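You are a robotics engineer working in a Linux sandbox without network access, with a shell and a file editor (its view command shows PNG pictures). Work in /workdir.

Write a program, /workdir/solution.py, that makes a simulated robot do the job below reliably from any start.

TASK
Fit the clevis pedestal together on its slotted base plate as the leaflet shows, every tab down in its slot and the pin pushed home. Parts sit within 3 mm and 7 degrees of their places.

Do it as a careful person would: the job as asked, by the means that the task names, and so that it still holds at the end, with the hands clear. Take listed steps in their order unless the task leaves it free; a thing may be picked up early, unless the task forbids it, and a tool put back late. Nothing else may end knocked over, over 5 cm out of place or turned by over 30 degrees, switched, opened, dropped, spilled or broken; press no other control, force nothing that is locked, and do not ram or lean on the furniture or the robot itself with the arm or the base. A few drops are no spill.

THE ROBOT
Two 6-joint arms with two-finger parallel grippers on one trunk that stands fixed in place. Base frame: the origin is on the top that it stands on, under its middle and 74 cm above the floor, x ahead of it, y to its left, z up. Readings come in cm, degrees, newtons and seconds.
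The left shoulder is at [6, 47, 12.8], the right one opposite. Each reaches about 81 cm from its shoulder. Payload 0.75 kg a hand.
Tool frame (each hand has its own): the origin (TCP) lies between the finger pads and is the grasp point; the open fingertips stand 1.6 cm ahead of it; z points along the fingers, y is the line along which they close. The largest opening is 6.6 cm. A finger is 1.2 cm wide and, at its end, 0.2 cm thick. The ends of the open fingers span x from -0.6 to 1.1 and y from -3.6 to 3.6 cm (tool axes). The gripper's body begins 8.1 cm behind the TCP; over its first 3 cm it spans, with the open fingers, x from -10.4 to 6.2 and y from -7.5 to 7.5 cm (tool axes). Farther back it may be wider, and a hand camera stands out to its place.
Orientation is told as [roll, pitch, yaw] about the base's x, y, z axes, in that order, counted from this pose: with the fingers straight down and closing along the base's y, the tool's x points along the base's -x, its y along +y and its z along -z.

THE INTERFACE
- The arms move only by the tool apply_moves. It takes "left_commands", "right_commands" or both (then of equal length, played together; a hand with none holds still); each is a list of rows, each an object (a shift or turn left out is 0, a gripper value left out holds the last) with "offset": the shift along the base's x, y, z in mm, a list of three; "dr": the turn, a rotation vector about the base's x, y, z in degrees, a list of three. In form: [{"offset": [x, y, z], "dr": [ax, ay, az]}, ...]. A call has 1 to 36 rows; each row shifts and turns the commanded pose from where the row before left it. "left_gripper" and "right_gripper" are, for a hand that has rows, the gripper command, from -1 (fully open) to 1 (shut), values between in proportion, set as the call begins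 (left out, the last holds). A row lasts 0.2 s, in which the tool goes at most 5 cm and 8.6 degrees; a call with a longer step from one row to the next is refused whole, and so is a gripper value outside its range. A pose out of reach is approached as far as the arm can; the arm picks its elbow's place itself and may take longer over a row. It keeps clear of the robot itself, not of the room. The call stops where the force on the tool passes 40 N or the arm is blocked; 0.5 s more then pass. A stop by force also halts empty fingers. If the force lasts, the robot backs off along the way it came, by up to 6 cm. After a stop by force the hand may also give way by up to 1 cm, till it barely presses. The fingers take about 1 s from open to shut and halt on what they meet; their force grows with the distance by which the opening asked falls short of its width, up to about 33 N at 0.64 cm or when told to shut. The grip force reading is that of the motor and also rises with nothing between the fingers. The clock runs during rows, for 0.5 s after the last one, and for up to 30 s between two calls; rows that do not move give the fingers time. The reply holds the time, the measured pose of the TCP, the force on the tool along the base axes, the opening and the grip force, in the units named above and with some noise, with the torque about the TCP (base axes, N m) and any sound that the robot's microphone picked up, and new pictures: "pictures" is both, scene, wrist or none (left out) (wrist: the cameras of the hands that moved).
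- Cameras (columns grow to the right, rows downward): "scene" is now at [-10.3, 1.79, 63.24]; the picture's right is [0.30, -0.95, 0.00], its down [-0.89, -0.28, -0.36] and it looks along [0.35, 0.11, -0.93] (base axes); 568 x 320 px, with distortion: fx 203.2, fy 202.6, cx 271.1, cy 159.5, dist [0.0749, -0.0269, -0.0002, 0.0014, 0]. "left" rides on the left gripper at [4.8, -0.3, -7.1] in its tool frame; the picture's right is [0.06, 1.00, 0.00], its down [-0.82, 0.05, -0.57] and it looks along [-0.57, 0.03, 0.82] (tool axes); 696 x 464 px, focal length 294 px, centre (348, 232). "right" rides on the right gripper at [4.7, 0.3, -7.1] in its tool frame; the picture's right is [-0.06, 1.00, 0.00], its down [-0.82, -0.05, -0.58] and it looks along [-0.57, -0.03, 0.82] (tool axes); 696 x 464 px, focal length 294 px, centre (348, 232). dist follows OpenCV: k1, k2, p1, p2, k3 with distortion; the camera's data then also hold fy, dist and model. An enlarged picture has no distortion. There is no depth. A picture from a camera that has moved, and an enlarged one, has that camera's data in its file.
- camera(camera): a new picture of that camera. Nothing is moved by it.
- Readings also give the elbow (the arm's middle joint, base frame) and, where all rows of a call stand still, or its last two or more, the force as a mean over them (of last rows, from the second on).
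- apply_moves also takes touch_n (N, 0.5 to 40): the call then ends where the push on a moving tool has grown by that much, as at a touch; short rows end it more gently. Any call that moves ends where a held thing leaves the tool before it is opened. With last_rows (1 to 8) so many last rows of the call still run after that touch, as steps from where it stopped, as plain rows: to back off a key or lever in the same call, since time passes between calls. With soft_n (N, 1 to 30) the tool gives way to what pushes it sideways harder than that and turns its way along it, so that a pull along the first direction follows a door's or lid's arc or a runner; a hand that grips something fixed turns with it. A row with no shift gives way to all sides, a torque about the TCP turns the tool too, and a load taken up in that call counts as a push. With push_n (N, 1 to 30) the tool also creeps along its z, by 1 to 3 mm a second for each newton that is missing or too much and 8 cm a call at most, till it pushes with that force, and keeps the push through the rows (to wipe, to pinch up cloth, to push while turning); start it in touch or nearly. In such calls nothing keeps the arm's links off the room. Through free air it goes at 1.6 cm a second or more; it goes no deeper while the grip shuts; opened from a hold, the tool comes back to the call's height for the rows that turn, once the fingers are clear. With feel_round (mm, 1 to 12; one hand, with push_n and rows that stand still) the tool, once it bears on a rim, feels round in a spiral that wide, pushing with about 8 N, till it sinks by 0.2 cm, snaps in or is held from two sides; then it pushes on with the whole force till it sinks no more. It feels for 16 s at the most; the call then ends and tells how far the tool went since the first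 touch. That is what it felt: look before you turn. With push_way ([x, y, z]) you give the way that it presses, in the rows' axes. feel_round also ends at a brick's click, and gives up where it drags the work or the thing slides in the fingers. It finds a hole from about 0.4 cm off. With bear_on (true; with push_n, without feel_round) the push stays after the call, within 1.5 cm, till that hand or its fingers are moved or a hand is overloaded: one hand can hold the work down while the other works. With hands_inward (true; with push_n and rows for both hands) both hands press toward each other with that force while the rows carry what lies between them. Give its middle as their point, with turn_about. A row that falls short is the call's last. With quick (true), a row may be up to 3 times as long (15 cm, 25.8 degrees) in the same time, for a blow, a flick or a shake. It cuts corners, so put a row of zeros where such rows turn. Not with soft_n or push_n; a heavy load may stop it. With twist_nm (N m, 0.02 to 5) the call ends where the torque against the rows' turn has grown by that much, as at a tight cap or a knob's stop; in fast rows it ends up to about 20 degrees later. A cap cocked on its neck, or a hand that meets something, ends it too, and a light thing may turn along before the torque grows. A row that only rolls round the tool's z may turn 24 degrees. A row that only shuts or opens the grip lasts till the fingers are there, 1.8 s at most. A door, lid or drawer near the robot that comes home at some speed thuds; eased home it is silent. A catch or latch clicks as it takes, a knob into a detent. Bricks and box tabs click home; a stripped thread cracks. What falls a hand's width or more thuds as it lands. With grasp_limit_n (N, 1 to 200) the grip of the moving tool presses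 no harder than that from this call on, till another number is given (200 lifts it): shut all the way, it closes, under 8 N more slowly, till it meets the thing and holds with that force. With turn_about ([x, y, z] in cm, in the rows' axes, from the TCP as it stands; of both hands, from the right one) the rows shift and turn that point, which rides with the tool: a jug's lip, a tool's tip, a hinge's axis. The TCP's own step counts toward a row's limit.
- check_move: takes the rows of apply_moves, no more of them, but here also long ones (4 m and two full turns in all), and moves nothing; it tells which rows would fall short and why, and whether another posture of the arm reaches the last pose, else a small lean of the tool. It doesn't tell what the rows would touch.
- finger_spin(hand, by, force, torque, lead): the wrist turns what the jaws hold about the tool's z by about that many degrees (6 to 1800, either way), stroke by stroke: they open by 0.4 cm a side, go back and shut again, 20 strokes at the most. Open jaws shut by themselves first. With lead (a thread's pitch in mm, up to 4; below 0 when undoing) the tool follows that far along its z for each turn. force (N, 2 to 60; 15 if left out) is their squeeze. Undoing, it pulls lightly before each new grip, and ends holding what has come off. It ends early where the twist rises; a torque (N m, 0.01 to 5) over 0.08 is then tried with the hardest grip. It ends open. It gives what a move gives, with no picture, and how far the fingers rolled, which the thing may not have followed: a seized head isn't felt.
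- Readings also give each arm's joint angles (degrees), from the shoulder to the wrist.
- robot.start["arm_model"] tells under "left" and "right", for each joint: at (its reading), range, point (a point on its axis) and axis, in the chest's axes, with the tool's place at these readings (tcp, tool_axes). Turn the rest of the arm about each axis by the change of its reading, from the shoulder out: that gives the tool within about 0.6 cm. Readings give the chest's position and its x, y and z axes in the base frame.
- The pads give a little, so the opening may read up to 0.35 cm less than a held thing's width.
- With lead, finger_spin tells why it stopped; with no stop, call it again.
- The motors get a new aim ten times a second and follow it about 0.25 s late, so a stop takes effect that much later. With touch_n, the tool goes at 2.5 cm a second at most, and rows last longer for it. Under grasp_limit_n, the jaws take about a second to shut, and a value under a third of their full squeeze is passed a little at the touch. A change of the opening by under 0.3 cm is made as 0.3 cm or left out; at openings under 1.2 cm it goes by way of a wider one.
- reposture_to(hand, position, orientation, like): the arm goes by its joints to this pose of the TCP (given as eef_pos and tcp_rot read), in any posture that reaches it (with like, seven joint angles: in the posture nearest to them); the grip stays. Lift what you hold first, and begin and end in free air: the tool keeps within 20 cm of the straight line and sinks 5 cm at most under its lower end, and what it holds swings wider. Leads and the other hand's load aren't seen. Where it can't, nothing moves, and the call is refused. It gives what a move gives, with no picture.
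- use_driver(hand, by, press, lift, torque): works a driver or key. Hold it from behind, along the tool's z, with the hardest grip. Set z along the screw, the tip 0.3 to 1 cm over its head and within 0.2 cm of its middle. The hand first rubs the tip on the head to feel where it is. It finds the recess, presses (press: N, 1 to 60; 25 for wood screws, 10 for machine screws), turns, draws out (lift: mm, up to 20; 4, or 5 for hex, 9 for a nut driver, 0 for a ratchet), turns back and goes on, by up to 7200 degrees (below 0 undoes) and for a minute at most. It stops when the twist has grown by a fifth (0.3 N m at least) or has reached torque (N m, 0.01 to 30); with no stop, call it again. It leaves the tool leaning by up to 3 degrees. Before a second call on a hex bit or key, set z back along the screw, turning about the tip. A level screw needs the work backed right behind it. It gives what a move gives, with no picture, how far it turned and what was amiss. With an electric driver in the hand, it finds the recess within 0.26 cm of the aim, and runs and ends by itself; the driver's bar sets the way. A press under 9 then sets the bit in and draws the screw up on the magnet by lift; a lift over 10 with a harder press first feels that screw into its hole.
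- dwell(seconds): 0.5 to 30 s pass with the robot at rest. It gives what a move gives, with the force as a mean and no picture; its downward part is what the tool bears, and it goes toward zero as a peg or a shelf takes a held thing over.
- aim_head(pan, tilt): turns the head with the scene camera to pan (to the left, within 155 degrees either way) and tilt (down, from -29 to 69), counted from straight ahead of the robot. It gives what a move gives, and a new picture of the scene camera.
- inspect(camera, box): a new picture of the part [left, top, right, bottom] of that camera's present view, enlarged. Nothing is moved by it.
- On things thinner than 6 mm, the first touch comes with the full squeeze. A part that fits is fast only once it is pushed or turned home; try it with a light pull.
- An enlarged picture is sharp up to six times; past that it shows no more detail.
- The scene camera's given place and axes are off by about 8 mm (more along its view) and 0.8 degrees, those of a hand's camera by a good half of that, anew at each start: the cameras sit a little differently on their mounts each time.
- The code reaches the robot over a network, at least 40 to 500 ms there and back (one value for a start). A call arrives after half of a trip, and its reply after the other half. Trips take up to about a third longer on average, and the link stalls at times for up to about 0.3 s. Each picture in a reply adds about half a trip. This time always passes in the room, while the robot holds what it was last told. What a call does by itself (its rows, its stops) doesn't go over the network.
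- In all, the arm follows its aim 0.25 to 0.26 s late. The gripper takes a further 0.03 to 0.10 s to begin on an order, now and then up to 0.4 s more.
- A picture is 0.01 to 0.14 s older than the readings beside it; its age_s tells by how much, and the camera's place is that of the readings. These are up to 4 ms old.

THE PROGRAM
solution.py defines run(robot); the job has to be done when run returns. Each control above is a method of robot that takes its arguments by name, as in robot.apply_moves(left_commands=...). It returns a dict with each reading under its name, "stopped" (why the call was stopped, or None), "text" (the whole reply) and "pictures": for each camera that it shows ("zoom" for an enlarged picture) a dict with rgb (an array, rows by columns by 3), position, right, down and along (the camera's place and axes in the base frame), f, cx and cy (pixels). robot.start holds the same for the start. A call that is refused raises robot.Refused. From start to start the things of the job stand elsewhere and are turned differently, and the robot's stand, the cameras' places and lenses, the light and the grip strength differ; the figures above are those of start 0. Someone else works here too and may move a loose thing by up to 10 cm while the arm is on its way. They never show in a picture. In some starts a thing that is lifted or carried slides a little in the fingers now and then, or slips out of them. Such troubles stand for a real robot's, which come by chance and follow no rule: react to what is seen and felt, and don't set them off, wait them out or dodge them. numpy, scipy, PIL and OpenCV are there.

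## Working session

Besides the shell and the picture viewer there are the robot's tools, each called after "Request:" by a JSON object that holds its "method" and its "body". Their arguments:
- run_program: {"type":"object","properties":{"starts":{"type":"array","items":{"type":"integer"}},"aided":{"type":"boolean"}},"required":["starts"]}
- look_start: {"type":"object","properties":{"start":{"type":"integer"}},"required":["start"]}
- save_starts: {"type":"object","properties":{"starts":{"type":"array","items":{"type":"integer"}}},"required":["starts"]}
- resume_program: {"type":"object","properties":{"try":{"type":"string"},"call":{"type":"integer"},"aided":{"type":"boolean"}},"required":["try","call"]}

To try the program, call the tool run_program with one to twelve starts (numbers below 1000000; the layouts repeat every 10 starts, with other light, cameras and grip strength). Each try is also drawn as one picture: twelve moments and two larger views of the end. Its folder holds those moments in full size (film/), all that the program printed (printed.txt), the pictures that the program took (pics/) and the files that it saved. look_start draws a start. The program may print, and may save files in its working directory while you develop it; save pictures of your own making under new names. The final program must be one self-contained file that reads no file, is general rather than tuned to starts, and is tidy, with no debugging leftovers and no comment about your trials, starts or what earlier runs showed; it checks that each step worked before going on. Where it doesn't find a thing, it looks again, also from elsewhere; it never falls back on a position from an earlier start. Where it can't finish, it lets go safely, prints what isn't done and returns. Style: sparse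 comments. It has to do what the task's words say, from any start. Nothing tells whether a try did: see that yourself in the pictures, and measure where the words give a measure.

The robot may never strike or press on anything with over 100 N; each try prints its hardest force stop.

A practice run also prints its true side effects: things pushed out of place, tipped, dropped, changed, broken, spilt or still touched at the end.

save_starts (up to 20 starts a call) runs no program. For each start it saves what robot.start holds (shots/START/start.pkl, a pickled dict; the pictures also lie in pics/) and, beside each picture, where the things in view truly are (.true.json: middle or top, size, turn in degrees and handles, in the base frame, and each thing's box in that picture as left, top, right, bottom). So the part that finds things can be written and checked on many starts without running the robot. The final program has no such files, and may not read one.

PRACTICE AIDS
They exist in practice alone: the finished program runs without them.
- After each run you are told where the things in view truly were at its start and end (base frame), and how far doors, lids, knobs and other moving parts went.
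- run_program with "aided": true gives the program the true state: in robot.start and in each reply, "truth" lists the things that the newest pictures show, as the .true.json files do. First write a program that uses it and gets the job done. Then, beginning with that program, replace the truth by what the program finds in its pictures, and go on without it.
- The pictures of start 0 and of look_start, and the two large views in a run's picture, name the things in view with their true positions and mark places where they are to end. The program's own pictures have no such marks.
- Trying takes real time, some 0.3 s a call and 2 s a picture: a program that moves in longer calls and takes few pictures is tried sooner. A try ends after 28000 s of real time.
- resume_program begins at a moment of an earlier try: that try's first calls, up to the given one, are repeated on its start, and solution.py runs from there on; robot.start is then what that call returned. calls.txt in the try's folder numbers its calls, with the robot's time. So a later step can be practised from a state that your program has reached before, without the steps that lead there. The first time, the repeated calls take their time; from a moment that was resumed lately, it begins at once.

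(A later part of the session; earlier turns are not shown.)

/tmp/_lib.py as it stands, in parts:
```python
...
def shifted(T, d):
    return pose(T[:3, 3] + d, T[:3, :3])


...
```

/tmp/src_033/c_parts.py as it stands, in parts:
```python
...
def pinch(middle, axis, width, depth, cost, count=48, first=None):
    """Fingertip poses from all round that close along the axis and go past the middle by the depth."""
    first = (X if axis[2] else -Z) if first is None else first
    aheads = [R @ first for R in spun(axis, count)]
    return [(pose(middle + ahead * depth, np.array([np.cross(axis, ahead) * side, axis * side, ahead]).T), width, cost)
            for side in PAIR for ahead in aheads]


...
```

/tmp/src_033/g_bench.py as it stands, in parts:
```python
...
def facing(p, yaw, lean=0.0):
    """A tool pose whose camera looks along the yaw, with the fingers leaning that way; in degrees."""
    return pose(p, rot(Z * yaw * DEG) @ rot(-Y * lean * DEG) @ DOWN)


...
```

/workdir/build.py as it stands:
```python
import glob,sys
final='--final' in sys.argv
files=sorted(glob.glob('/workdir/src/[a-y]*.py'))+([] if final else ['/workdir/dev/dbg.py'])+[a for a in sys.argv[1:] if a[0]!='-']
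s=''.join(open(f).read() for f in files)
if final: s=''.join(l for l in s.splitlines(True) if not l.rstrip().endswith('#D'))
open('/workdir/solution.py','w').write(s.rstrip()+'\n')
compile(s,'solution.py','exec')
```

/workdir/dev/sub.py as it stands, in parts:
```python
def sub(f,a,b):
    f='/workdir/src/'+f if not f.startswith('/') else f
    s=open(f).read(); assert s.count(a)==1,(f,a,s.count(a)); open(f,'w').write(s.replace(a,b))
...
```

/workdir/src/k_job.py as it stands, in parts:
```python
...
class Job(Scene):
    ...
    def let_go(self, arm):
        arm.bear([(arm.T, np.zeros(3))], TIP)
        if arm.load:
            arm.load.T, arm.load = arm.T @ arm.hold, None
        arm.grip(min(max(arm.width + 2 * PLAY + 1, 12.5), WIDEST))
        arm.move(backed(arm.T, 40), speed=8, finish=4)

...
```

```bash
cd /workdir; cat src/e_arm.py src/g_bench.py
```

```text
# ---------------------------------------------------------------- the arms

DOWN = np.diag([-1.0, 1, -1])
JOINTS = [0, 1, 3, 4, 5, 6]
STIFFNESS = np.array([57, 160, 175, 52, 120, 8]) * 1000.0
# By how much each joint sags, and by how much more it trails for friction.
LAG = np.array([[0, -0.95, -0.55, 0, 0, 0], [0.3, 0.6, 0.45, 0.12, 0.14, 0.28]]).T * DEG
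LAG_RANGE = np.c_[np.full(6, 2 * DEG), 0.6 * LAG[:, 1]]


class Trouble(Exception):
    pass


class Link:
    """The robot and its newest readings."""

    def __init__(self, robot):
        self.robot, self.readings = robot, robot.start

    def call(self, control, **arguments):
        try:
            reply = getattr(self.robot, control)(**arguments)
        except self.robot.Refused as refusal:
            raise Trouble(f'{control} was refused: {refusal}')
        count(control, reply)  #D
        if 'left_eef_pos' in reply:
            self.readings = reply
        return reply


class Chain:
    """An arm's kinematics."""

    def __init__(self, model, chest):
        self.rest, self.limits = (np.array(model[key])[JOINTS] * DEG for key in ('at', 'range'))
        self.axes, self.points = unit(np.array(model['axis'])[JOINTS]), np.array(model['point'])[JOINTS] * 10 + chest
        self.tool = pose(np.array(model['tcp']) * 10 + chest,
                         Rotation.from_matrix(np.array(model['tool_axes']).T).as_matrix())
        self.shoulder, elbow, wrist = self.points[[1, 2, 4]]
        self.wrist = carry(inv(self.tool), wrist)
        self.span = norm(elbow - self.shoulder) + norm(wrist - elbow)

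    def frames(self, q):
        """The tool's pose, and each joint's axis and a point on it."""
        R, t, axes, points = np.eye(3), np.zeros(3), np.empty((6, 3)), np.empty((6, 3))
        for k, angle in enumerate(q - self.rest):
            axes[k], points[k] = R @ self.axes[k], R @ self.points[k] + t
            R = R @ rot(self.axes[k] * angle)
            t = points[k] - R @ self.points[k]
        return pose(t, R) @ self.tool, axes, points

    def forward(self, q):
        return self.frames(q)[0]

    def twists(self, q, pivot):
        _, axes, points = self.frames(q)
        return np.vstack([np.cross(axes, pivot - points).T, axes.T])

    def inverse(self, T, q):
        for _ in range(40):
            now, axes, points = self.frames(q)
            J = np.vstack([np.cross(axes, now[:3, 3] - points).T / 300, axes.T])
            step = np.linalg.solve(J.T @ J + 1e-7 * np.eye(6), J.T @ (gap(T, now) / [300, 300, 300, 1, 1, 1]))
            size = np.abs(step).max()
            q = q + step * min(1, 0.5 / (size + 1e-12))
            if size < 1e-5:
                break
        return q

    def forearm(self, T):
        """A frame at the wrist whose z points to the elbow."""
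        ray = carry(T, self.wrist) - self.shoulder
        side = unit(np.cross(Z, ray))
        along = unit(np.cross(unit(ray), side) * max(self.span ** 2 - ray @ ray, 0) ** 0.5 - ray)
        return pose(self.shoulder + ray, np.array([np.cross(side, along), side, along]).T)

    def drawn_in(self, T):
        """The pose, moved toward the shoulder on the level if it is too far away."""
        ray = carry(T, self.wrist) - self.shoulder
        excess = norm(ray[:2]) - max((0.975 * self.span) ** 2 - ray[2] ** 2, 0) ** 0.5
        return shifted(T, -unit(ray * [1, 1, 0]) * max(excess, 0))

    def leeway(self, q):
        """How far the joints are from their limits and from a straight or twisted wrist."""
        limits = min((q - self.limits[:, 0]).min(), (self.limits[:, 1] - q).min())
        return min(limits - 4 * DEG, q[4] - 15 * DEG, 120 * DEG - abs(q[3]))

    def posture(self, T):
        """Joint angles that reach T with room to spare, or None."""
        ray = carry(T, self.wrist) - self.shoulder
        if norm(ray) > 0.985 * self.span or norm(ray[:2]) < 110:
            return None
        q = self.inverse(T, np.array([np.arctan2(ray[1], ray[0]) * self.axes[0, 2], 0.3, 1.5, 0, 1.2, 0]))
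        q = wrap(q if wrap(q[4]) > 0 else q * [1, 1, 1, 1, -1, 1] + [0, 0, 0, np.pi, 0, np.pi])
        return q if self.leeway(q) > 0 and norm(gap(T, self.forward(q))) < 0.01 else None


class Arm:
    """Moves one hand to true poses, allowing for the offsets, the sag and the friction of its joints."""

    def __init__(self, link, name):
        self.link, self.name = link, name
        start = link.robot.start
        self.chain = Chain(start['arm_model'][name], np.array(start['chest position']) * 10)
        self.side = np.sign(self.chain.shoulder[1])
        self.offsets = np.zeros(6)
        self.lose_aim()
        self.lag, self.lag_cov = LAG.copy(), np.tile(np.diag([0.3, 0.15]) ** 2 * DEG ** 2, (6, 1, 1))
        self.opening, self.load, self.hold, self.taken = WIDEST, None, None, None
        self.shunned, self.stops = [], 0

    def reading(self, key):
        return np.array(self.link.readings[f'{self.name}_{key}'], float)

    def told(self):
        turn = Rotation.from_euler('xyz', self.reading('tcp_rot'), degrees=True).as_matrix()
        return pose(self.reading('eef_pos') * 10, turn @ DOWN)

    def joints(self, told=None):
        return self.chain.inverse(self.told() if told is None else told, self.reading('joint angles')[JOINTS] * DEG)

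    @property
    def T(self):
        return self.chain.forward(self.joints() + self.offsets)

    @property
    def width(self):
        return float(self.reading('width')) * 10

    def reaches(self, T):
        return self.chain.posture(T) is not None

    def allowed(self, T, opening):
        """Whether the robot lets fingers that are so far open come this near to the arm's own foot."""
        inward = (self.chain.shoulder - T[:3, 3]) * [1, 1, 0]
        if norm(inward) > 200:
            return True
        wider = T[:3, 1] * np.sign(T[:3, 1] @ inward) * (opening - self.width) / 2
        T = self.chain.forward(self.chain.posture(T) - self.offsets)
        T = shifted(T, wider + 12 * unit(inward))
        way = [self.aim, pose(T[:3, 3] - 60 * unit(inward) + 120 * Z, T[:3, :3]), T]
        rows = [{'offset': step[:3].tolist(), 'dr': (step[3:] / DEG).tolist()} for step in map(gap, way[1:], way)]
        return 'no clear posture' not in self.link.call('check_move', **{self.name + '_commands': rows})['text']

    def anchor(self):
        """Commands the present pose by the joints, where the commanded pose is not known exactly."""
        if self.adrift:
            aim = shifted(self.told(), 5 * Z)
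            with suppress(Trouble):
                self.link.call('reposture_to', hand=self.name, position=(aim[:3, 3] / 10).tolist(),
                               orientation=self.reading('tcp_rot').tolist())
                self.aim, self.drift, self.adrift = aim, np.zeros(6), False

    def lose_aim(self):
        self.aim, self.drift, self.adrift = self.told(), np.zeros(6), True

    def send(self, aims, **options):
        """Plays the commanded poses, one to a row; tells whether they all ran."""
        rows = []
        for aim in aims:
            step = gap(aim, self.aim)
            count = int(max(norm(step[:3]) / 48, norm(step[3:]) / (8.3 * DEG))) + 1
            rows += [{'offset': (step[:3] / count).tolist(), 'dr': (step[3:] / DEG / count).tolist()}] * count
            self.aim = aim
        options[self.name + '_gripper'] = float(np.clip(1 - 2 * self.opening / WIDEST, -1, 1))
        for first in range(0, len(rows), 36):
            options[self.name + '_commands'] = rows[first:first + 36]
            stopped = self.link.call('apply_moves', **options)['stopped']
            if stopped or self.load and self.width < 2:
                self.lose_aim()
                self.stops += 1
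                raise Trouble(stopped or f'the {self.name} hand has lost its load')

    def grip(self, opening, **options):
        self.opening = opening
        self.send([self.aim], **options)
        self.lag_cov[:, 0, 0] += (0.1 * DEG) ** 2

    def follow(self, path, learn):
        """Leads the joints through the path, each commanded ahead by what it is known to trail."""
        far, aims = min(norm((path[-1] - path[0])[1:5]), 0.5), []
        self.lag += (LAG - self.lag) * far
        for before, q in zip(path, path[1:]):
            self.drift = np.clip(self.drift + (q - before) / (0.02 * DEG), -1, 1)
            aims.append(self.chain.forward(q + self.lag[:, 0] + self.lag[:, 1] * self.drift))
        self.send(aims)
        self.lag_cov += np.diag([0.04 + 0.5 * far, 0.02 + 0.05 * far]) ** 2 * DEG ** 2
        short = (path[-1] - self.joints()).clip(-DEG, DEG)
        for k in np.nonzero((np.abs(self.drift) == 1) & learn & (not self.adrift))[0]:
            h, cov = np.array([1, self.drift[k]]), self.lag_cov[k]
            gain = cov @ h / (h @ cov @ h + ((0.07 + 0.2 * far) * DEG) ** 2)
            self.lag[k] += gain * short[k]
            self.lag_cov[k] = cov - np.outer(gain, h @ cov)
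        self.lag = self.lag.clip(LAG - LAG_RANGE, LAG + LAG_RANGE)

    def line(self, q, goal, speed, finish):
        """Joint angles along a straight line, with steps that begin gently and end at about finish mm."""
        q, end = q + self.offsets, self.chain.posture(goal)
        start = self.chain.forward(q)
        if end is None or norm(gap(goal, start) / [60, 60, 60, 0.3, 0.3, 0.3]) < 1:
            end = self.chain.inverse(goal, q)
        if norm(gap(goal, self.chain.forward(end))) > 0.1:
            raise Trouble(f'a pose is out of the {self.name} arm\'s reach')
        length = max(norm(gap(goal, start)[:3]), 280 * norm(gap(goal, start)[3:]), 200 * np.abs(end - q).max(), 0.01)
        left, step = [0.0], min(finish, speed)
        while left[-1] + step < length:
            left.append(left[-1] + step)
            step = min(1.7 * step, speed, max(0.5 * (length - left[-1]), 8))
        path = []
        for part in 1 - np.array(left[::-1]) / length:
            between = q + (end - q) * part
            T = pose(start[:3, 3] + (goal - start)[:3, 3] * part, self.chain.forward(between)[:3, :3])
            path.append(self.chain.inverse(T, between) - self.offsets)
        return path

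    def move(self, *goals, speed=40.0, finish=1.0, learn=True):
        path = [self.joints()]
        for k, goal in enumerate(goals, 1):
            path += self.line(path[-1], goal, speed, finish if k == len(goals) else 6.0)
        self.follow(path, learn)

    def bear(self, steps, point):
        """Plays rows of a tool pose and the force and torque that the tool is to exert at one of its points."""
        q, aims = self.joints() + self.offsets, []
        for T, wrench in steps:
            q = self.chain.inverse(T, q)
            strain = self.chain.twists(q, carry(T, point)).T @ np.r_[wrench, 0, 0, 0][:6] / STIFFNESS
            aims.append(self.chain.forward(q - self.offsets + self.lag[:, 0] + strain))
        self.drift = np.zeros(6)
        self.send(aims)

    def feel(self, way):
        """Has the robot feel round for the opening on whose rim the load bears."""
        self.link.call('apply_moves', push_n=6, feel_round=3, push_way=way.tolist(),
                       **{self.name + '_commands': [{'offset': [0, 0, 0]}] * 2})
        note('    feel', self.link.readings['text'].split('head pan')[1][20:].strip().replace('\n', ' '))  #D
        self.lose_aim()

    def settle(self, goal, within=0.6, point=(0, 0, 0), tries=4):
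        """Corrects until the given point of the tool is that near to its place."""
        for _ in range(tries):
            T = self.T
            if norm(carry(T, point) - carry(goal, point)) < within and norm(gap(T, goal)[3:]) < 0.7 * within * DEG:
                break
            self.move(goal, speed=3.0, finish=0.5)


# ---------------------------------------------------------------- moving about the bench


def facing(p, yaw, lean=0.0):
    """A tool pose whose camera looks along the yaw, with the fingers leaning that way; in degrees."""
    return pose(p, rot(Z * yaw * DEG) @ rot(-Y * lean * DEG) @ DOWN)


def bearing(v):
    return np.arctan2(v[1], v[0]) / DEG


def pillar(x, y, r, top):
    return Hull([(a, b, z) for a, b in circle(x, y, r, 12) for z in (0, top)])


class Bench:
    """What stands where, and how the hands get about without touching it."""

    def __init__(self, robot):
        self.link = Link(robot)
        self.arms = [Arm(self.link, name) for name in ('left', 'right')]
        self.rig = Rig(self.link, self.arms)
        self.built = [Part(PLINTH, np.eye(4))]
        self.loose, self.boards, self.racks, self.outline = [], [], [], None
        self.lost, self.searches = [], 0
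        mast = Hull(block(-22, 22, -22, 22, 100, 101) + block(-88, -44, -20, 20, 380, 381))
        feet = [pillar(*arm.chain.shoulder[:2], r, top) for arm in self.arms for r, top in ((104, 20), (58, 170))]
        self.trunk = Body(Shape(pillar(0, 0, 50, 52), Hull(block(-36, 36, -36, 36, 52, 105)), mast, *feet), np.eye(4))

    def other(self, arm):
        return self.arms[arm is self.arms[0]]

    def holder(self, part):
        return next((arm for arm in self.arms if arm.load is part), None)

    def assembly(self):
        return [Body(body.shape, self.rig.base @ body.T) for body in self.built]

    def things(self):
        return self.assembly() + self.loose + self.boards + self.racks

    def obstacles(self, *but):
        return np.vstack([body.cloud for body in self.things() + [self.trunk] if body not in but])

    def clearings(self, *but):
        """A few places between the arms where the table is barest."""
        spots = np.array(list(product(range(60, 400, 15), range(-240, 241, 15))), float)
        inside = [cv2.pointPolygonTest(self.outline, tuple(spot), True) for spot in spots]
        bare = np.min([cKDTree(self.obstacles(*but)[:, :2]).query(spots)[0], np.array(inside) - 25,
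                       np.linalg.norm(spots, axis=1) - 130], axis=0)
        merit, found = np.minimum(bare, 70) - 0.05 * np.abs(spots[:, 1]), []
        for _ in range(5):
            found.append(spots[merit.argmax()])
            merit[np.linalg.norm(spots - found[-1], axis=1) < 70] = -np.inf
        return found

    @staticmethod
    def bulk(arm, T, width=None):
        """The hand and its load as hulls."""
        load = [Body(arm.load.shape.envelope, T @ arm.hold)] if arm.load else []
        return hand(T, max(arm.width, arm.opening) if width is None else width) + load

    @staticmethod
    def room(hulls, points):
        """The hulls' distance from the points, from the table and from the leaflet behind the trunk."""
        corners = np.vstack([carry(body.T, solid.hull.points) for body in hulls for solid in body.shape.solids])
        low, high = corners.min(0), corners.max(0)
        near = points[((points > low - 40) & (points < high + 40)).all(1)]
        return min(clearance(hulls, near), low[2], low[0] + 85, 40)

    @staticmethod
    def apart(hulls, others):
        return clearance(hulls, np.vstack([body.cloud for body in others]))

    @staticmethod
    def between(arm, start, goal):
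        """The poses that the tool passes on a straight move."""
        a, b = (arm.chain.inverse(T, arm.joints()) if (q := arm.chain.posture(T)) is None else q for T in (start, goal))
        for part in np.linspace(0, 1, int(norm(gap(goal, start) * [1, 1, 1, 150, 150, 150]) / 20) + 2):
            yield pose((start + (goal - start) * part)[:3, 3], arm.chain.forward(a + (b - a) * part)[:3, :3])

    def limb(self, arm, T, width=None):
        return self.bulk(arm, T, width) + [Body(FOREARM, arm.chain.forearm(T))]

    def detour(self, arm, start, goal, points):
        """A stopover, if there is one, that spares carrying the load over high things."""
        a, b = (carry(T @ arm.hold, arm.load.shape.middle)[:2] for T in (start, goal))
        spots = (a + b) / 2 + np.array(list(product(range(-120, 121, 20), repeat=2)))
        high, cost = cKDTree(points[points[:, 2] > 30, :2]), 0
        for end in (a, b):
            near = high.query(end + (spots - end) * np.linspace(0, 1, 20)[:, None, None])[0]
            cost = cost + np.linalg.norm(spots - end, axis=1) * (1 + 8 * (1 - near / 35).clip(0).mean(0))
        straight = list(self.between(arm, start, goal))
        for k in np.argsort(cost)[:(cost < 0.8 * cost[len(cost) // 2] - 40).sum()]:
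            T = straight[int((len(straight) - 1) * norm(spots[k] - a) / (norm(spots[k] - a) + norm(spots[k] - b)))]
            T = shifted(T, np.r_[spots[k] - carry(T @ arm.hold, arm.load.shape.middle)[:2], 0])
            if (cv2.pointPolygonTest(self.outline, tuple(spots[k]), True) > 60 and arm.reaches(T)
                    and self.room(self.bulk(arm, shifted(T, 25 * Z)), points) > 14):
                return [[T]]
        return []

    def ways(self, arm, start, goal, points):
        """Ways up, across and down, the low ones first: straight, or swinging wide of the trunk and the other arm."""
        vias = [(0, via) for via in (self.detour(arm, start, goal, points) if arm.load else []) + [[]]]
        for x, y in ((150, 0), (200, 0), (260, 0), (200, 120)):
            a, b = (shifted(T, X * max(x - T[0, 3], 0) + Y * arm.side * y) for T in (start, goal))
            vias += [(36, [pose(a[:3, 3], b[:3, :3])]), (36, [pose(b[:3, 3], a[:3, :3])]), (36, [a, b])]
        for rise, (handicap, via) in product(range(0, 230, 12), vias):
            way, height = [start], min(start[2, 3], goal[2, 3]) + rise - handicap
            for T in (start, *via, goal):
                T = arm.chain.drawn_in(shifted(T, Z * max(0, height - T[2, 3])))
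                way += [T] * (min(norm(gap(T, end)) for end in (way[-1], goal)) > 0.01)
            if rise >= handicap:
                yield way + [goal]

    def route(self, arm, goal, margin):
        """The first way that is clear of the things on the table and of the other arm, or None."""
        other, start = self.other(arm), arm.T
        points, known = self.obstacles(arm.load, other.load), {}
        standing = np.vstack([body.cloud for body in self.limb(other, other.T)])

        def rooms(T):
            if T.tobytes() not in known:
                limb = self.limb(arm, T)
                known[T.tobytes()] = np.array([self.room(limb[:-1], points), self.room(limb, standing)])
            return known[T.tobytes()]

        def clear(a, b):
            ends = [rooms(T) - 3 for T in (a, b) if T is start or T is goal]
            least = np.min([(margin, margin), *ends], axis=0)
            least[0] = min(least[0], 3) if ends and norm((a - b)[:2, 3]) < 0.5 * abs((a - b)[2, 3]) else margin
            return all((rooms(T) > least).all() for T in self.between(arm, a, b))

        def lowered(way):
            """The way let down between its ends, so that a load that slips does not fall far."""
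            way = [T for a, b in zip(way, way[1:]) for T in [a] + list(self.between(arm, a, b))[3:-2:3]
                   if T is a or norm((a - b)[:2, 3]) > 90] + [goal]
            for _, k in product(range(9), range(1, len(way) - 1)):
                T = shifted(way[k], -12 * Z)
                if (carry(T @ arm.hold, arm.load.shape.cloud)[:, 2].min() > 27 and rooms(T).min() > margin + 5
                        and clear(way[k - 1], T) and clear(T, way[k + 1]) and arm.reaches(T)):
                    way[k] = T
            return way

        for way in self.ways(arm, start, goal, points) if rooms(goal)[1] > 0 else ():
            legs = sorted(zip(way, way[1:]), key=lambda leg: -norm(gap(*leg)))
            if all(rooms(T).min() > margin and arm.reaches(T) for T in way[1:-1]) and all(clear(*leg) for leg in legs):
                return (lowered(way) if arm.load and arm.load.kind.round else way)[1:]
        return None

    def travel(self, arm, goal, finish=2.0):
        if norm(gap(goal, arm.T) / [4, 4, 4, 0.03, 0.03, 0.03]) < 1:
            return
        arm.anchor()
        other, margin = self.other(arm), 30 if arm.stops else 14
        way = self.route(arm, goal, margin)
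        if way is None and not other.load and (retreat := self.route(other, self.rest(other), 8)):
            note('    retreat', other.name)  #D
            other.move(*retreat, finish=6)
            way = self.route(arm, goal, margin)
        way = way or self.route(arm, goal, 4)
        if way is None:
            arm.shunned.append(goal)
            raise Trouble(f'no clear way for the {arm.name} hand')
        note('    way', arm.name, *(T[:3, 3].round() for T in way))  #D
        arm.move(*way, speed=12 if arm.stops else 28 if arm.load else 42, finish=finish)
        arm.stops = 0

    @staticmethod
    def rest(arm):
        return shifted(arm.taken.tool, arm.taken.away) if arm.load else facing((300, 300 * arm.side, 190), -40 * arm.side)

    def park(self, *arms):
        for arm in arms or sorted(self.arms, key=lambda arm: bool(arm.load)):
            if norm(gap(arm.T, self.rest(arm))) > 15:
                self.travel(arm, self.rest(arm), finish=6)

    def aimed(self, arm, target, yaw, lean, distance, beyond=0.2):
        """The tool pose whose camera has the target that far ahead and a little beyond the fingertips."""
        T = facing((0, 0, 0), yaw, lean)
        return shifted(T, target - carry(self.rig.camera(arm.name, T), np.array([0, -beyond, 1]) * distance))

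    def lookout(self, arm, body, poses, width):
        """A pose from which this hand sees the body well and is clear of the other arm at all those poses."""
        other, target, now = self.other(arm), body.cloud.mean(0), arm.T
        points = self.obstacles(other.load)
        busy = [piece for T in poses for piece in self.limb(other, T, width)] + [body]
        busy = thinned(np.vstack([piece.cloud for piece in busy]), 8)
        cover = self.assembly() + hand(poses[0], width) + [self.trunk] + [p for p in self.loose if p.at[2] < 60]

        def free(T, margin):
            limb = self.limb(arm, T, WIDEST)
            return self.room(limb, busy) > margin and self.room(limb[:-1], points) > margin - 5 and arm.reaches(T)

        def merit(T):
            camera, seen = self.rig.camera(arm.name, T), thinned(body.cloud, 5)
            seen = seen[~np.any([thing.hides(camera[:3, 3], seen) for thing in cover], axis=0)]
            ray, area = carry(inv(camera), target), len(thinned(seen @ camera[:3, :2], 6))
            return (unit(ray)[2] > 0.9) * area ** 0.5 / (norm(ray) + 250 + 0.1 * norm(gap(T, now)[:3]))

        options = [(1.2 * merit(now), now)] if free(now, 15) else []
        for yaw, lean in product(bearing(target - arm.chain.shoulder) + np.arange(-60, 61, 20), (20, 32, 44)):
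            for T in (self.aimed(arm, target, yaw, lean, distance) for distance in range(170, 330, 25)):
                if free(T, 25):
                    options.append((merit(T), T))
                    break
        return max(options, key=lambda option: option[0], default=(0, self.rest(arm)))[1]
```

```bash
cd /workdir; cat src/h_plan.py
```

```text
# ---------------------------------------------------------------- choosing grips

SLACK, PLAY, STANDOFF = 8.0, 3.5, 14.0
DEAREST, LIFT = 20.0, 40 * Z
NO_WAY = 2 * DEAREST, []


def awkwardness(arm, tools):
    """A rough cost of each of these tool poses for the arm."""
    wrist = tools[..., :3, :3] @ arm.chain.wrist + tools[..., :3, 3] - arm.chain.shoulder
    outward, ahead = unit(wrist * [1, 1, 0]), tools[..., :3, 2]
    aside, stretch = np.cross(Z, outward), np.linalg.norm(wrist, axis=-1) / arm.chain.span
    lean, roll = (np.arccos(c.clip(-1, 1)) for c in (-ahead[..., 2], (tools[..., :3, 1] * aside).sum(-1)))
    cost = ((lean / (40 * DEG)) ** 2 + 2 * (ahead * aside).sum(-1) ** 2 + 0.25 * (roll / (80 * DEG)) ** 3
            + (np.maximum(stretch - 0.88, 0) / 0.1) ** 2 + (np.maximum(stretch - 0.93, 0) / 0.017) ** 2)
    for T in arm.shunned:
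        cost = cost + 4 * np.exp(-(((tools - T) / [0.5, 0.5, 0.5, 90]) ** 2).sum((-2, -1)))
    return np.where((stretch < 0.98) & (lean < 82 * DEG), cost, np.inf)


def backed(T, by):
    return T @ pose(-Z * by)


class Options:
    """What it costs an arm to hold a part in one of some poses, for each grip; guessed first, tested on demand.

    slacks: by how much each finger may stand off the part when open, the best first; away: the move that follows.
    """

    def __init__(self, arm, poses, grips, widths, slacks, points, away, extra=0.0):
        self.arm, self.poses, self.widths, self.slacks, self.points, self.away = arm, poses, widths, slacks, points, away
        self.grips, self.tools = grips, poses[:, None] @ grips
        self.cost = np.maximum(awkwardness(arm, self.tools), awkwardness(arm, pose(away) @ self.tools) - 0.5) + extra
        self.holds, self.least = {}, 0.4

    def test(self, hold):
        """What this hold costs more for want of room."""
        T = backed(hold.tool, 1.5 * (len(self.slacks) > 1))
        closing = [finger for width in np.arange(hold.width, hold.opening - 2, 5.5) for finger in hand(T, width)[:2]]
        room = Bench.room(hand(T, hold.opening) + closing, self.points)
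        if (room > self.least and all(self.arm.reaches(P) for P in (T, shifted(T, self.away), backed(T, 35)))
                and all(Bench.room(hand(shifted(T, self.away * part), hold.width), self.points) > self.least
                        for part in (0.2, 0.4, 0.6))
                and self.arm.allowed(T, hold.opening)):
            wants = 1 - np.array([room / 5, self.arm.chain.leeway(self.arm.chain.posture(T)) / (12 * DEG)])
            return 2.5 * (wants.clip(0) ** 2).sum() + 0.4 * (self.slacks[0] - hold.slack)
        return np.inf

    def confirmed(self, grip):
        """The hold for this grip's best pose, if that has been tested; tests it if not."""
        k = self.cost[:, grip].argmin()
        if (k, grip) in self.holds:
            return self.holds[k, grip]
        holds = [Hold(self.arm, self.poses[k], self.grips[grip], self.widths[grip], slack, self.away)
                 for slack in self.slacks]
        costs = [self.test(hold) for hold in holds]
        self.cost[k, grip] += min(costs)
        self.holds[k, grip] = holds[np.argmin(costs)]
        return None


class Hold:
    """An arm's grip on a part, and the part's pose for which it is meant."""

    def __init__(self, arm, T, grip, width, slack=SLACK, away=LIFT):
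        self.arm, self.T, self.grip, self.width, self.slack, self.away = arm, T, grip, width, slack, away
        self.tool, self.opening = T @ grip, min(width + 2 * slack, WIDEST)


def cheapest(choices):
    """The cost and the hold that are best among all these options."""
    while choices and (best := min(choices, key=lambda options: options.cost.min())).cost.min() < DEAREST:
        if hold := best.confirmed(best.cost.min(0).argmin()):
            return best.cost.min(), hold
    return NO_WAY


def way_out(part, points):
    """The move that lifts a part: straight up, unless it has strayed and something is over it."""
    near = points[cKDTree(part.cloud).query(points, distance_upper_bound=30)[0] < 30]
    ways = [Z] + [Z + lean * R @ X for lean in (0.4, 1, 2.5) for R in spun(Z, 8) if part.stray and len(near)]
    rubs = [(part.hides(part.middle - 3000 * way, near).sum() + 30) * (1 + norm(way[:2])) for way in ways]
    return unit(ways[np.argmin(rubs)]) * norm(LIFT)


def pressing(bench, part):
    """The hold whose fingertips stand just off the part's crown."""
    kind, out = part.kind, bench.rig.base[:3, :3] @ part.kind.out
    side, width = np.cross(kind.out, Y), 13.0 * (kind.shape is BOSS)
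    tips = np.array([pose(kind.crown, rot(Y * a * DEG) @ np.array([side * s, Y * s, -kind.out]).T) @ pose(-TIP)
                     for a in range(-70, 71, 10) for s in PAIR])
    poses = np.array([shifted(T, out * STANDOFF) for T in bench.rig.base @ part.T @ kind.turns
                      if T[:3, :3] @ kind.out @ out > 0])
    slant = 3 * (1 + tips[:, :3, 2] @ kind.out)
    _, hold = cheapest([Options(arm, poses, tips, [width] * len(tips), [PLAY], bench.obstacles(), out * 10, slant)
                        for arm in bench.arms if not arm.load])
    if not hold:
        raise Trouble(f'no hand can press the {kind.name} home')
    return hold


def pulling(bench, plate):
    """A free hand's hold on the base plate, between a hole and the rim."""
    points, grips = bench.obstacles()[len(BASE.cloud):], PLINTH.grips
    lever = np.abs((plate.T @ PLINTH.turns[:, None] @ grips)[..., 1, 3] - plate.at[1]) / 30
    slant = np.where(grips[:, 2, 2] < -0.95, 0, np.inf)
    return cheapest([Options(arm, plate.T @ PLINTH.turns, grips, PLINTH.widths, [2.5], points, LIFT, lever + slant)
                     for arm in bench.arms if not arm.load])[1]


class Planner:
    """Finds how a part gets from where it is into a seat: in one hand, or passed from one to the other."""

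    def __init__(self, bench, part):
        self.bench, self.part, kind = bench, part, part.kind
        self.points, self.clearings = bench.obstacles(part), bench.clearings(part)
        self.grips, self.widths, self.costs = kind.grips, kind.widths, kind.costs.copy()
        holder = bench.holder(part)
        if holder:
            self.grips = np.concatenate([self.grips, inv(holder.hold)[None]])
            self.widths, self.costs = np.r_[self.widths, holder.width], np.r_[self.costs, 0]
        self.fitting = {len(kind.grips)}
        self.starts = self.options(part.T @ kind.turns, (SLACK, PLAY), way_out(part, self.points))
        for arm, start in self.starts.items():
            start.least -= 1.2 * np.clip(part.tries - 1, 0, 3)
            if holder or arm.load:
                start.cost[:] = np.inf
            if arm is holder:
                start.cost[0, -1], start.holds[0, len(kind.grips)] = 0, Hold(arm, part.T, self.grips[-1], arm.width)

    def options(self, poses, slacks, away=LIFT, extra=lambda arm: 0):
        return {arm: Options(arm, poses, self.grips, self.widths, slacks, self.points, away, extra(arm))
                for arm in self.bench.arms}

    @cached_property
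    def ends(self):
        base, kind = self.bench.rig.base, self.part.kind
        goals = np.concatenate([base @ shifted(seat, kind.out * kind.short) @ kind.turns
                                for seat in self.bench.vacant(kind)])
        return self.options(goals, [PLAY], base[:3, :3] @ kind.out * (kind.gates[0] + 25),
                            lambda arm: np.linalg.norm(goals[:, :3, 3] - arm.chain.shoulder, axis=1)[:, None] / 500)

    def fits(self, grip):
        """Whether the grip is known to keep the hand off the part; tests it if not."""
        if grip in self.fitting:
            return True
        self.fitting.add(grip)
        if clearance(hand(self.grips[grip], self.widths[grip] + 4), self.part.shape.cloud) < 0.8:
            self.costs[grip] = np.inf
        return False

    def direct(self, starts, ends):
        """The cost and the holds of the best way in one hand."""
        arms = self.bench.arms
        while True:
            total = np.array([starts[arm].cost.min(0) + ends[arm].cost.min(0) + self.costs for arm in arms])
            if total.min() > DEAREST:
                return NO_WAY
            k, grip = np.unravel_index(total.argmin(), total.shape)
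            start = self.fits(grip) and starts[arms[k]].confirmed(grip)
            if end := start and ends[arms[k]].confirmed(grip):
                return total.min(), [start, end]

    def shortlist(self, options, count):
        """The cheapest holds that stand the tests, not too much alike, with their costs."""
        found, left = [], np.zeros(len(self.costs))
        while len(found) < count:
            total = options.cost.min(0) + self.costs + left
            grip = total.argmin()
            if total[grip] > DEAREST:
                break
            if hold := self.fits(grip) and options.confirmed(grip):
                found.append((total[grip] - left[grip], hold))
                alike = np.abs(self.grips - self.grips[grip])[:, :3].max(1) < (0.2, 0.2, 0.2, 12)
                left = left + 1.5 * alike.all(1)
                left[grip] = np.inf
        return found

    def set_down(self, spots, rests):
        kind = self.part.kind
        turns = np.concatenate([spin @ R @ kind.turns[:, :3, :3] for R in rests for spin in spun(Z, 24)])
        turns = turns[np.unique(turns.round(3) + 0.0, axis=0, return_index=True)[1]]
        poses = np.array([pose((*spot, z), R) @ pose(-kind.shape.middle)
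                          for spot in spots for R, z in zip(turns, kind.heights(turns, False))])
        order, ways = np.arange(len(poses))[:, None] // len(turns) * 0.3, [NO_WAY]
        for arm, starts in self.starts.items():
            for cost, start in self.shortlist(starts, 12):
                more, end = cheapest([Options(arm, poses, start.grip[None], [start.width], (SLACK, PLAY), self.points,
                                              LIFT, order)])
                ways += [(cost + more, [start, end])] * bool(end)
        return min(ways, key=lambda way: way[0])

    def relayed(self):
        """By way of a bare place on the table, for a part that stands firmly; the holds end there."""
        for spot in self.clearings if self.part.shape is BOSS else ():
            cost, holds = self.set_down([spot], self.part.kind.rests[:1])
            if holds:
                again = self.options(holds[1].T @ self.part.kind.turns, [SLACK])
                yield cost + 2.5 + self.direct(again, self.ends)[0], holds

    def meeting(self, giver, taker, turn):
        """The part's pose in which both hands can have it, low over a bare stretch of the table."""
        grips = giver.grip, turn @ taker.grip
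        shut, nearing = hand(grips[0], giver.width + 2 * PLAY), hand(grips[1], taker.opening)
        pairs = (shut, hand(grips[1], taker.width)), (hand(grips[0], giver.width), nearing)
        if any(Bench.apart(*pair[::way]) < 4 for pair in pairs for way in PAIR):
            return None
        down, across = unit(grips[0][:3, 2] + grips[1][:3, 2]), unit(grips[0][:3, 2] - grips[1][:3, 2])
        world = np.array([-Z, -Y * giver.arm.side, np.cross(Z, Y * giver.arm.side)])
        R = world.T @ np.array([down, across, np.cross(down, across)])
        for rise, spot, yaw in product((55, 80, 110, 150), self.clearings, (0, 25, -25)):
            T = pose((*spot, rise), rot(Z * yaw * DEG) @ R) @ pose(-self.part.shape.middle)
            tools = [(arm, backed(T @ grip, by)) for arm, grip in zip((giver.arm, taker.arm), grips) for by in (0, 50)]
            if max(awkwardness(*tool) for tool in tools) < 5.5:
                hulls = [Body(body.shape, T @ body.T) for body in shut + nearing] + [Body(self.part.shape.envelope, T)]
                if Bench.room(hulls, self.points) > 15 and all(arm.reaches(tool) for arm, tool in tools):
                    return T
        return None

    def passed(self, limit):
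        options = []
        for arm in self.bench.arms:
            givers = self.shortlist(self.starts[arm], 36)
            takers = self.shortlist(self.ends[self.bench.other(arm)], 36) if givers else []
            for (a, giver), (b, taker) in product(givers, takers):
                grips = self.part.kind.turns @ taker.grip
                angles = np.arccos((grips[:, :3, 2] @ giver.grip[:3, 2]).clip(-1, 1)) / DEG
                tips = [T @ np.c_[TIP + np.outer(PAIR, Y) * hold.width / 2, (1, 1)].T
                        for T, hold in ((grips, taker), (giver.grip, giver))]
                apart = np.linalg.norm(tips[0][..., None] - tips[1][:, None], axis=1).min((1, 2))
                costs = a + b + 2.5 + ((angles - 105) / 40) ** 2 + 10 / (apart + 1)
                options += [(costs[k], giver, taker, self.part.kind.turns[k])
                            for k in np.nonzero((angles > 60) & (angles < 155) & (apart > 10) & (costs < limit))[0]]
        for cost, giver, taker, turn in sorted(options, key=lambda option: option[0])[:1500]:
            T = self.meeting(giver, taker, turn)
            if T is not None:
                return cost, [giver, Hold(giver.arm, T, giver.grip, giver.width),
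                              Hold(taker.arm, T @ turn, taker.grip, taker.width), taker]
        return NO_WAY

    def holds(self):
        """The holds from the first to the last, and whether they end at a seat."""
        (cost, holds), seated = self.direct(self.starts, self.ends), True
        for other in self.relayed() if cost > 5 else ():
            if other[0] < cost:
                (cost, holds), seated = other, False
        if cost > 6 and (other := self.passed(cost))[1]:
            (cost, holds), seated = other, True
        self.cost = cost  #D
        return (holds, seated) if holds else (self.aside(), False)

    def aside(self):
        """The holds that leave the part on a bare stretch of the table: at rest, or else tilted as it is."""
        for rests in (self.part.kind.rests, [self.part.T[:3, :3]]):
            if holds := self.set_down(self.clearings, rests)[1]:
                return holds
        raise Trouble(f'no grip suits the {self.part.kind.name}')
```

```bash
cd /workdir; python build.py --final; python dev/lint.py; awk 'length>120{print NR": "$0}' solution.py; grep -c '"""' solution.py; grep -n '#' solution.py; wc solution.py; grep -n "def " solution.py | wc -l
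```

```text
unused in hides {'eye'}
unused in enter {'attempt'}
attr? 698 part sum
once: []
long: [409, 420, 1156, 1489, 1559]
409:     """Pinches across a plate wherever its outline gives flat fingertips a steady hold: deep, or short of its far face."""
420:             for T, *rest, cost in pinch(middle, axis, np.ptp(wide), 0, 1.2 + abs(lever) / 26 + 0.5 * pointed, 18, normal):
1156:     scores = np.array([w @ gains.take(c[:, None] + steps, mode='clip') / w.sum() ** 0.5 for w, c in zip(weights, cells)])
1489:         return shifted(arm.taken.tool, arm.taken.away) if arm.load else facing((300, 300 * arm.side, 190), -40 * arm.side)
1559:         self.arm, self.poses, self.widths, self.slacks, self.points, self.away = arm, poses, widths, slacks, points, away
133
19:# ---------------------------------------------------------------- geometry
87:# ---------------------------------------------------------------- shapes
345:# ---------------------------------------------------------------- the parts
502:# ---------------------------------------------------------------- seeing
714:# ---------------------------------------------------------------- the arms
719:# By how much each joint sags, and by how much more it trails for friction.
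960:# ---------------------------------------------------------------- the hands and the cameras
1117:# ---------------------------------------------------------------- finding things
1320:# ---------------------------------------------------------------- moving about the bench
1528:# ---------------------------------------------------------------- choosing grips
1787:# ---------------------------------------------------------------- keeping track of the parts
2015:# ---------------------------------------------------------------- the job
  2408  14706 118736 solution.py
257
```

```bash
cd /workdir; cat > /tmp/e.py <<'E'
exec(open('/workdir/dev/sub.py').read())
sub('c_parts.py','"""Pinches across a plate wherever its outline gives flat fingertips a steady hold: deep, or short of its far face."""',
 '"""Pinches across a plate wherever its outline gives a steady hold: deep, or short of its far face."""')
sub('c_parts.py','''            for T, *rest, cost in pinch(middle, axis, np.ptp(wide), 0, 1.2 + abs(lever) / 26 + 0.5 * pointed, 18, normal):
                steep, slant = normal @ T[:3, 2], normal @ T[:3, 0]
                found += [(shifted(T, 8 * T[:3, 2]), *rest, cost),
                          (shifted(T, normal * np.sign(steep) * (2.2 - 4.7 * abs(slant))), *rest, cost + 0.6)]
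''','''            unsteady = 1.2 + abs(lever) / 26 + 0.5 * pointed
            for T, width, cost in pinch(middle, axis, np.ptp(wide), 0, unsteady, 18, normal):
                steep, slant = normal @ T[:3, 2], normal @ T[:3, 0]
                found += [(shifted(T, 8 * T[:3, 2]), width, cost),
                          (shifted(T, normal * np.sign(steep) * (2.2 - 4.7 * abs(slant))), width, cost + 0.6)]
''')
sub('fa_survey.py','''    scores = np.array([w @ gains.take(c[:, None] + steps, mode='clip') / w.sum() ** 0.5 for w, c in zip(weights, cells)])
''','''    scores = np.array([w @ gains.take(c[:, None] + steps, mode='clip') / w.sum() ** 0.5
                       for w, c in zip(weights, cells)])
''')
sub('g_bench.py','''        return shifted(arm.taken.tool, arm.taken.away) if arm.load else facing((300, 300 * arm.side, 190), -40 * arm.side)
''','''        if arm.load:
            return shifted(arm.taken.tool, arm.taken.away)
        return facing((300, 300 * arm.side, 190), -40 * arm.side)
''')
sub('g_bench.py','''# ---------------------------------------------------------------- moving about the bench


''','''# ---------------------------------------------------------------- moving about the bench

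''')
sub('h_plan.py','''        self.arm, self.poses, self.widths, self.slacks, self.points, self.away = arm, poses, widths, slacks, points, away
        self.grips, self.tools = grips, poses[:, None] @ grips
''','''        self.arm, self.poses, self.grips, self.tools = arm, poses, grips, poses[:, None] @ grips
        self.widths, self.slacks, self.points, self.away = widths, slacks, points, away
''')
E
python /tmp/e.py; python build.py --final; python dev/lint.py; cp -r src /tmp/src_034; python build.py /tmp/cfg0.py
```

```text
unused in hides {'eye'}
unused in enter {'attempt'}
attr? 699 part sum
once: []
long: []
```

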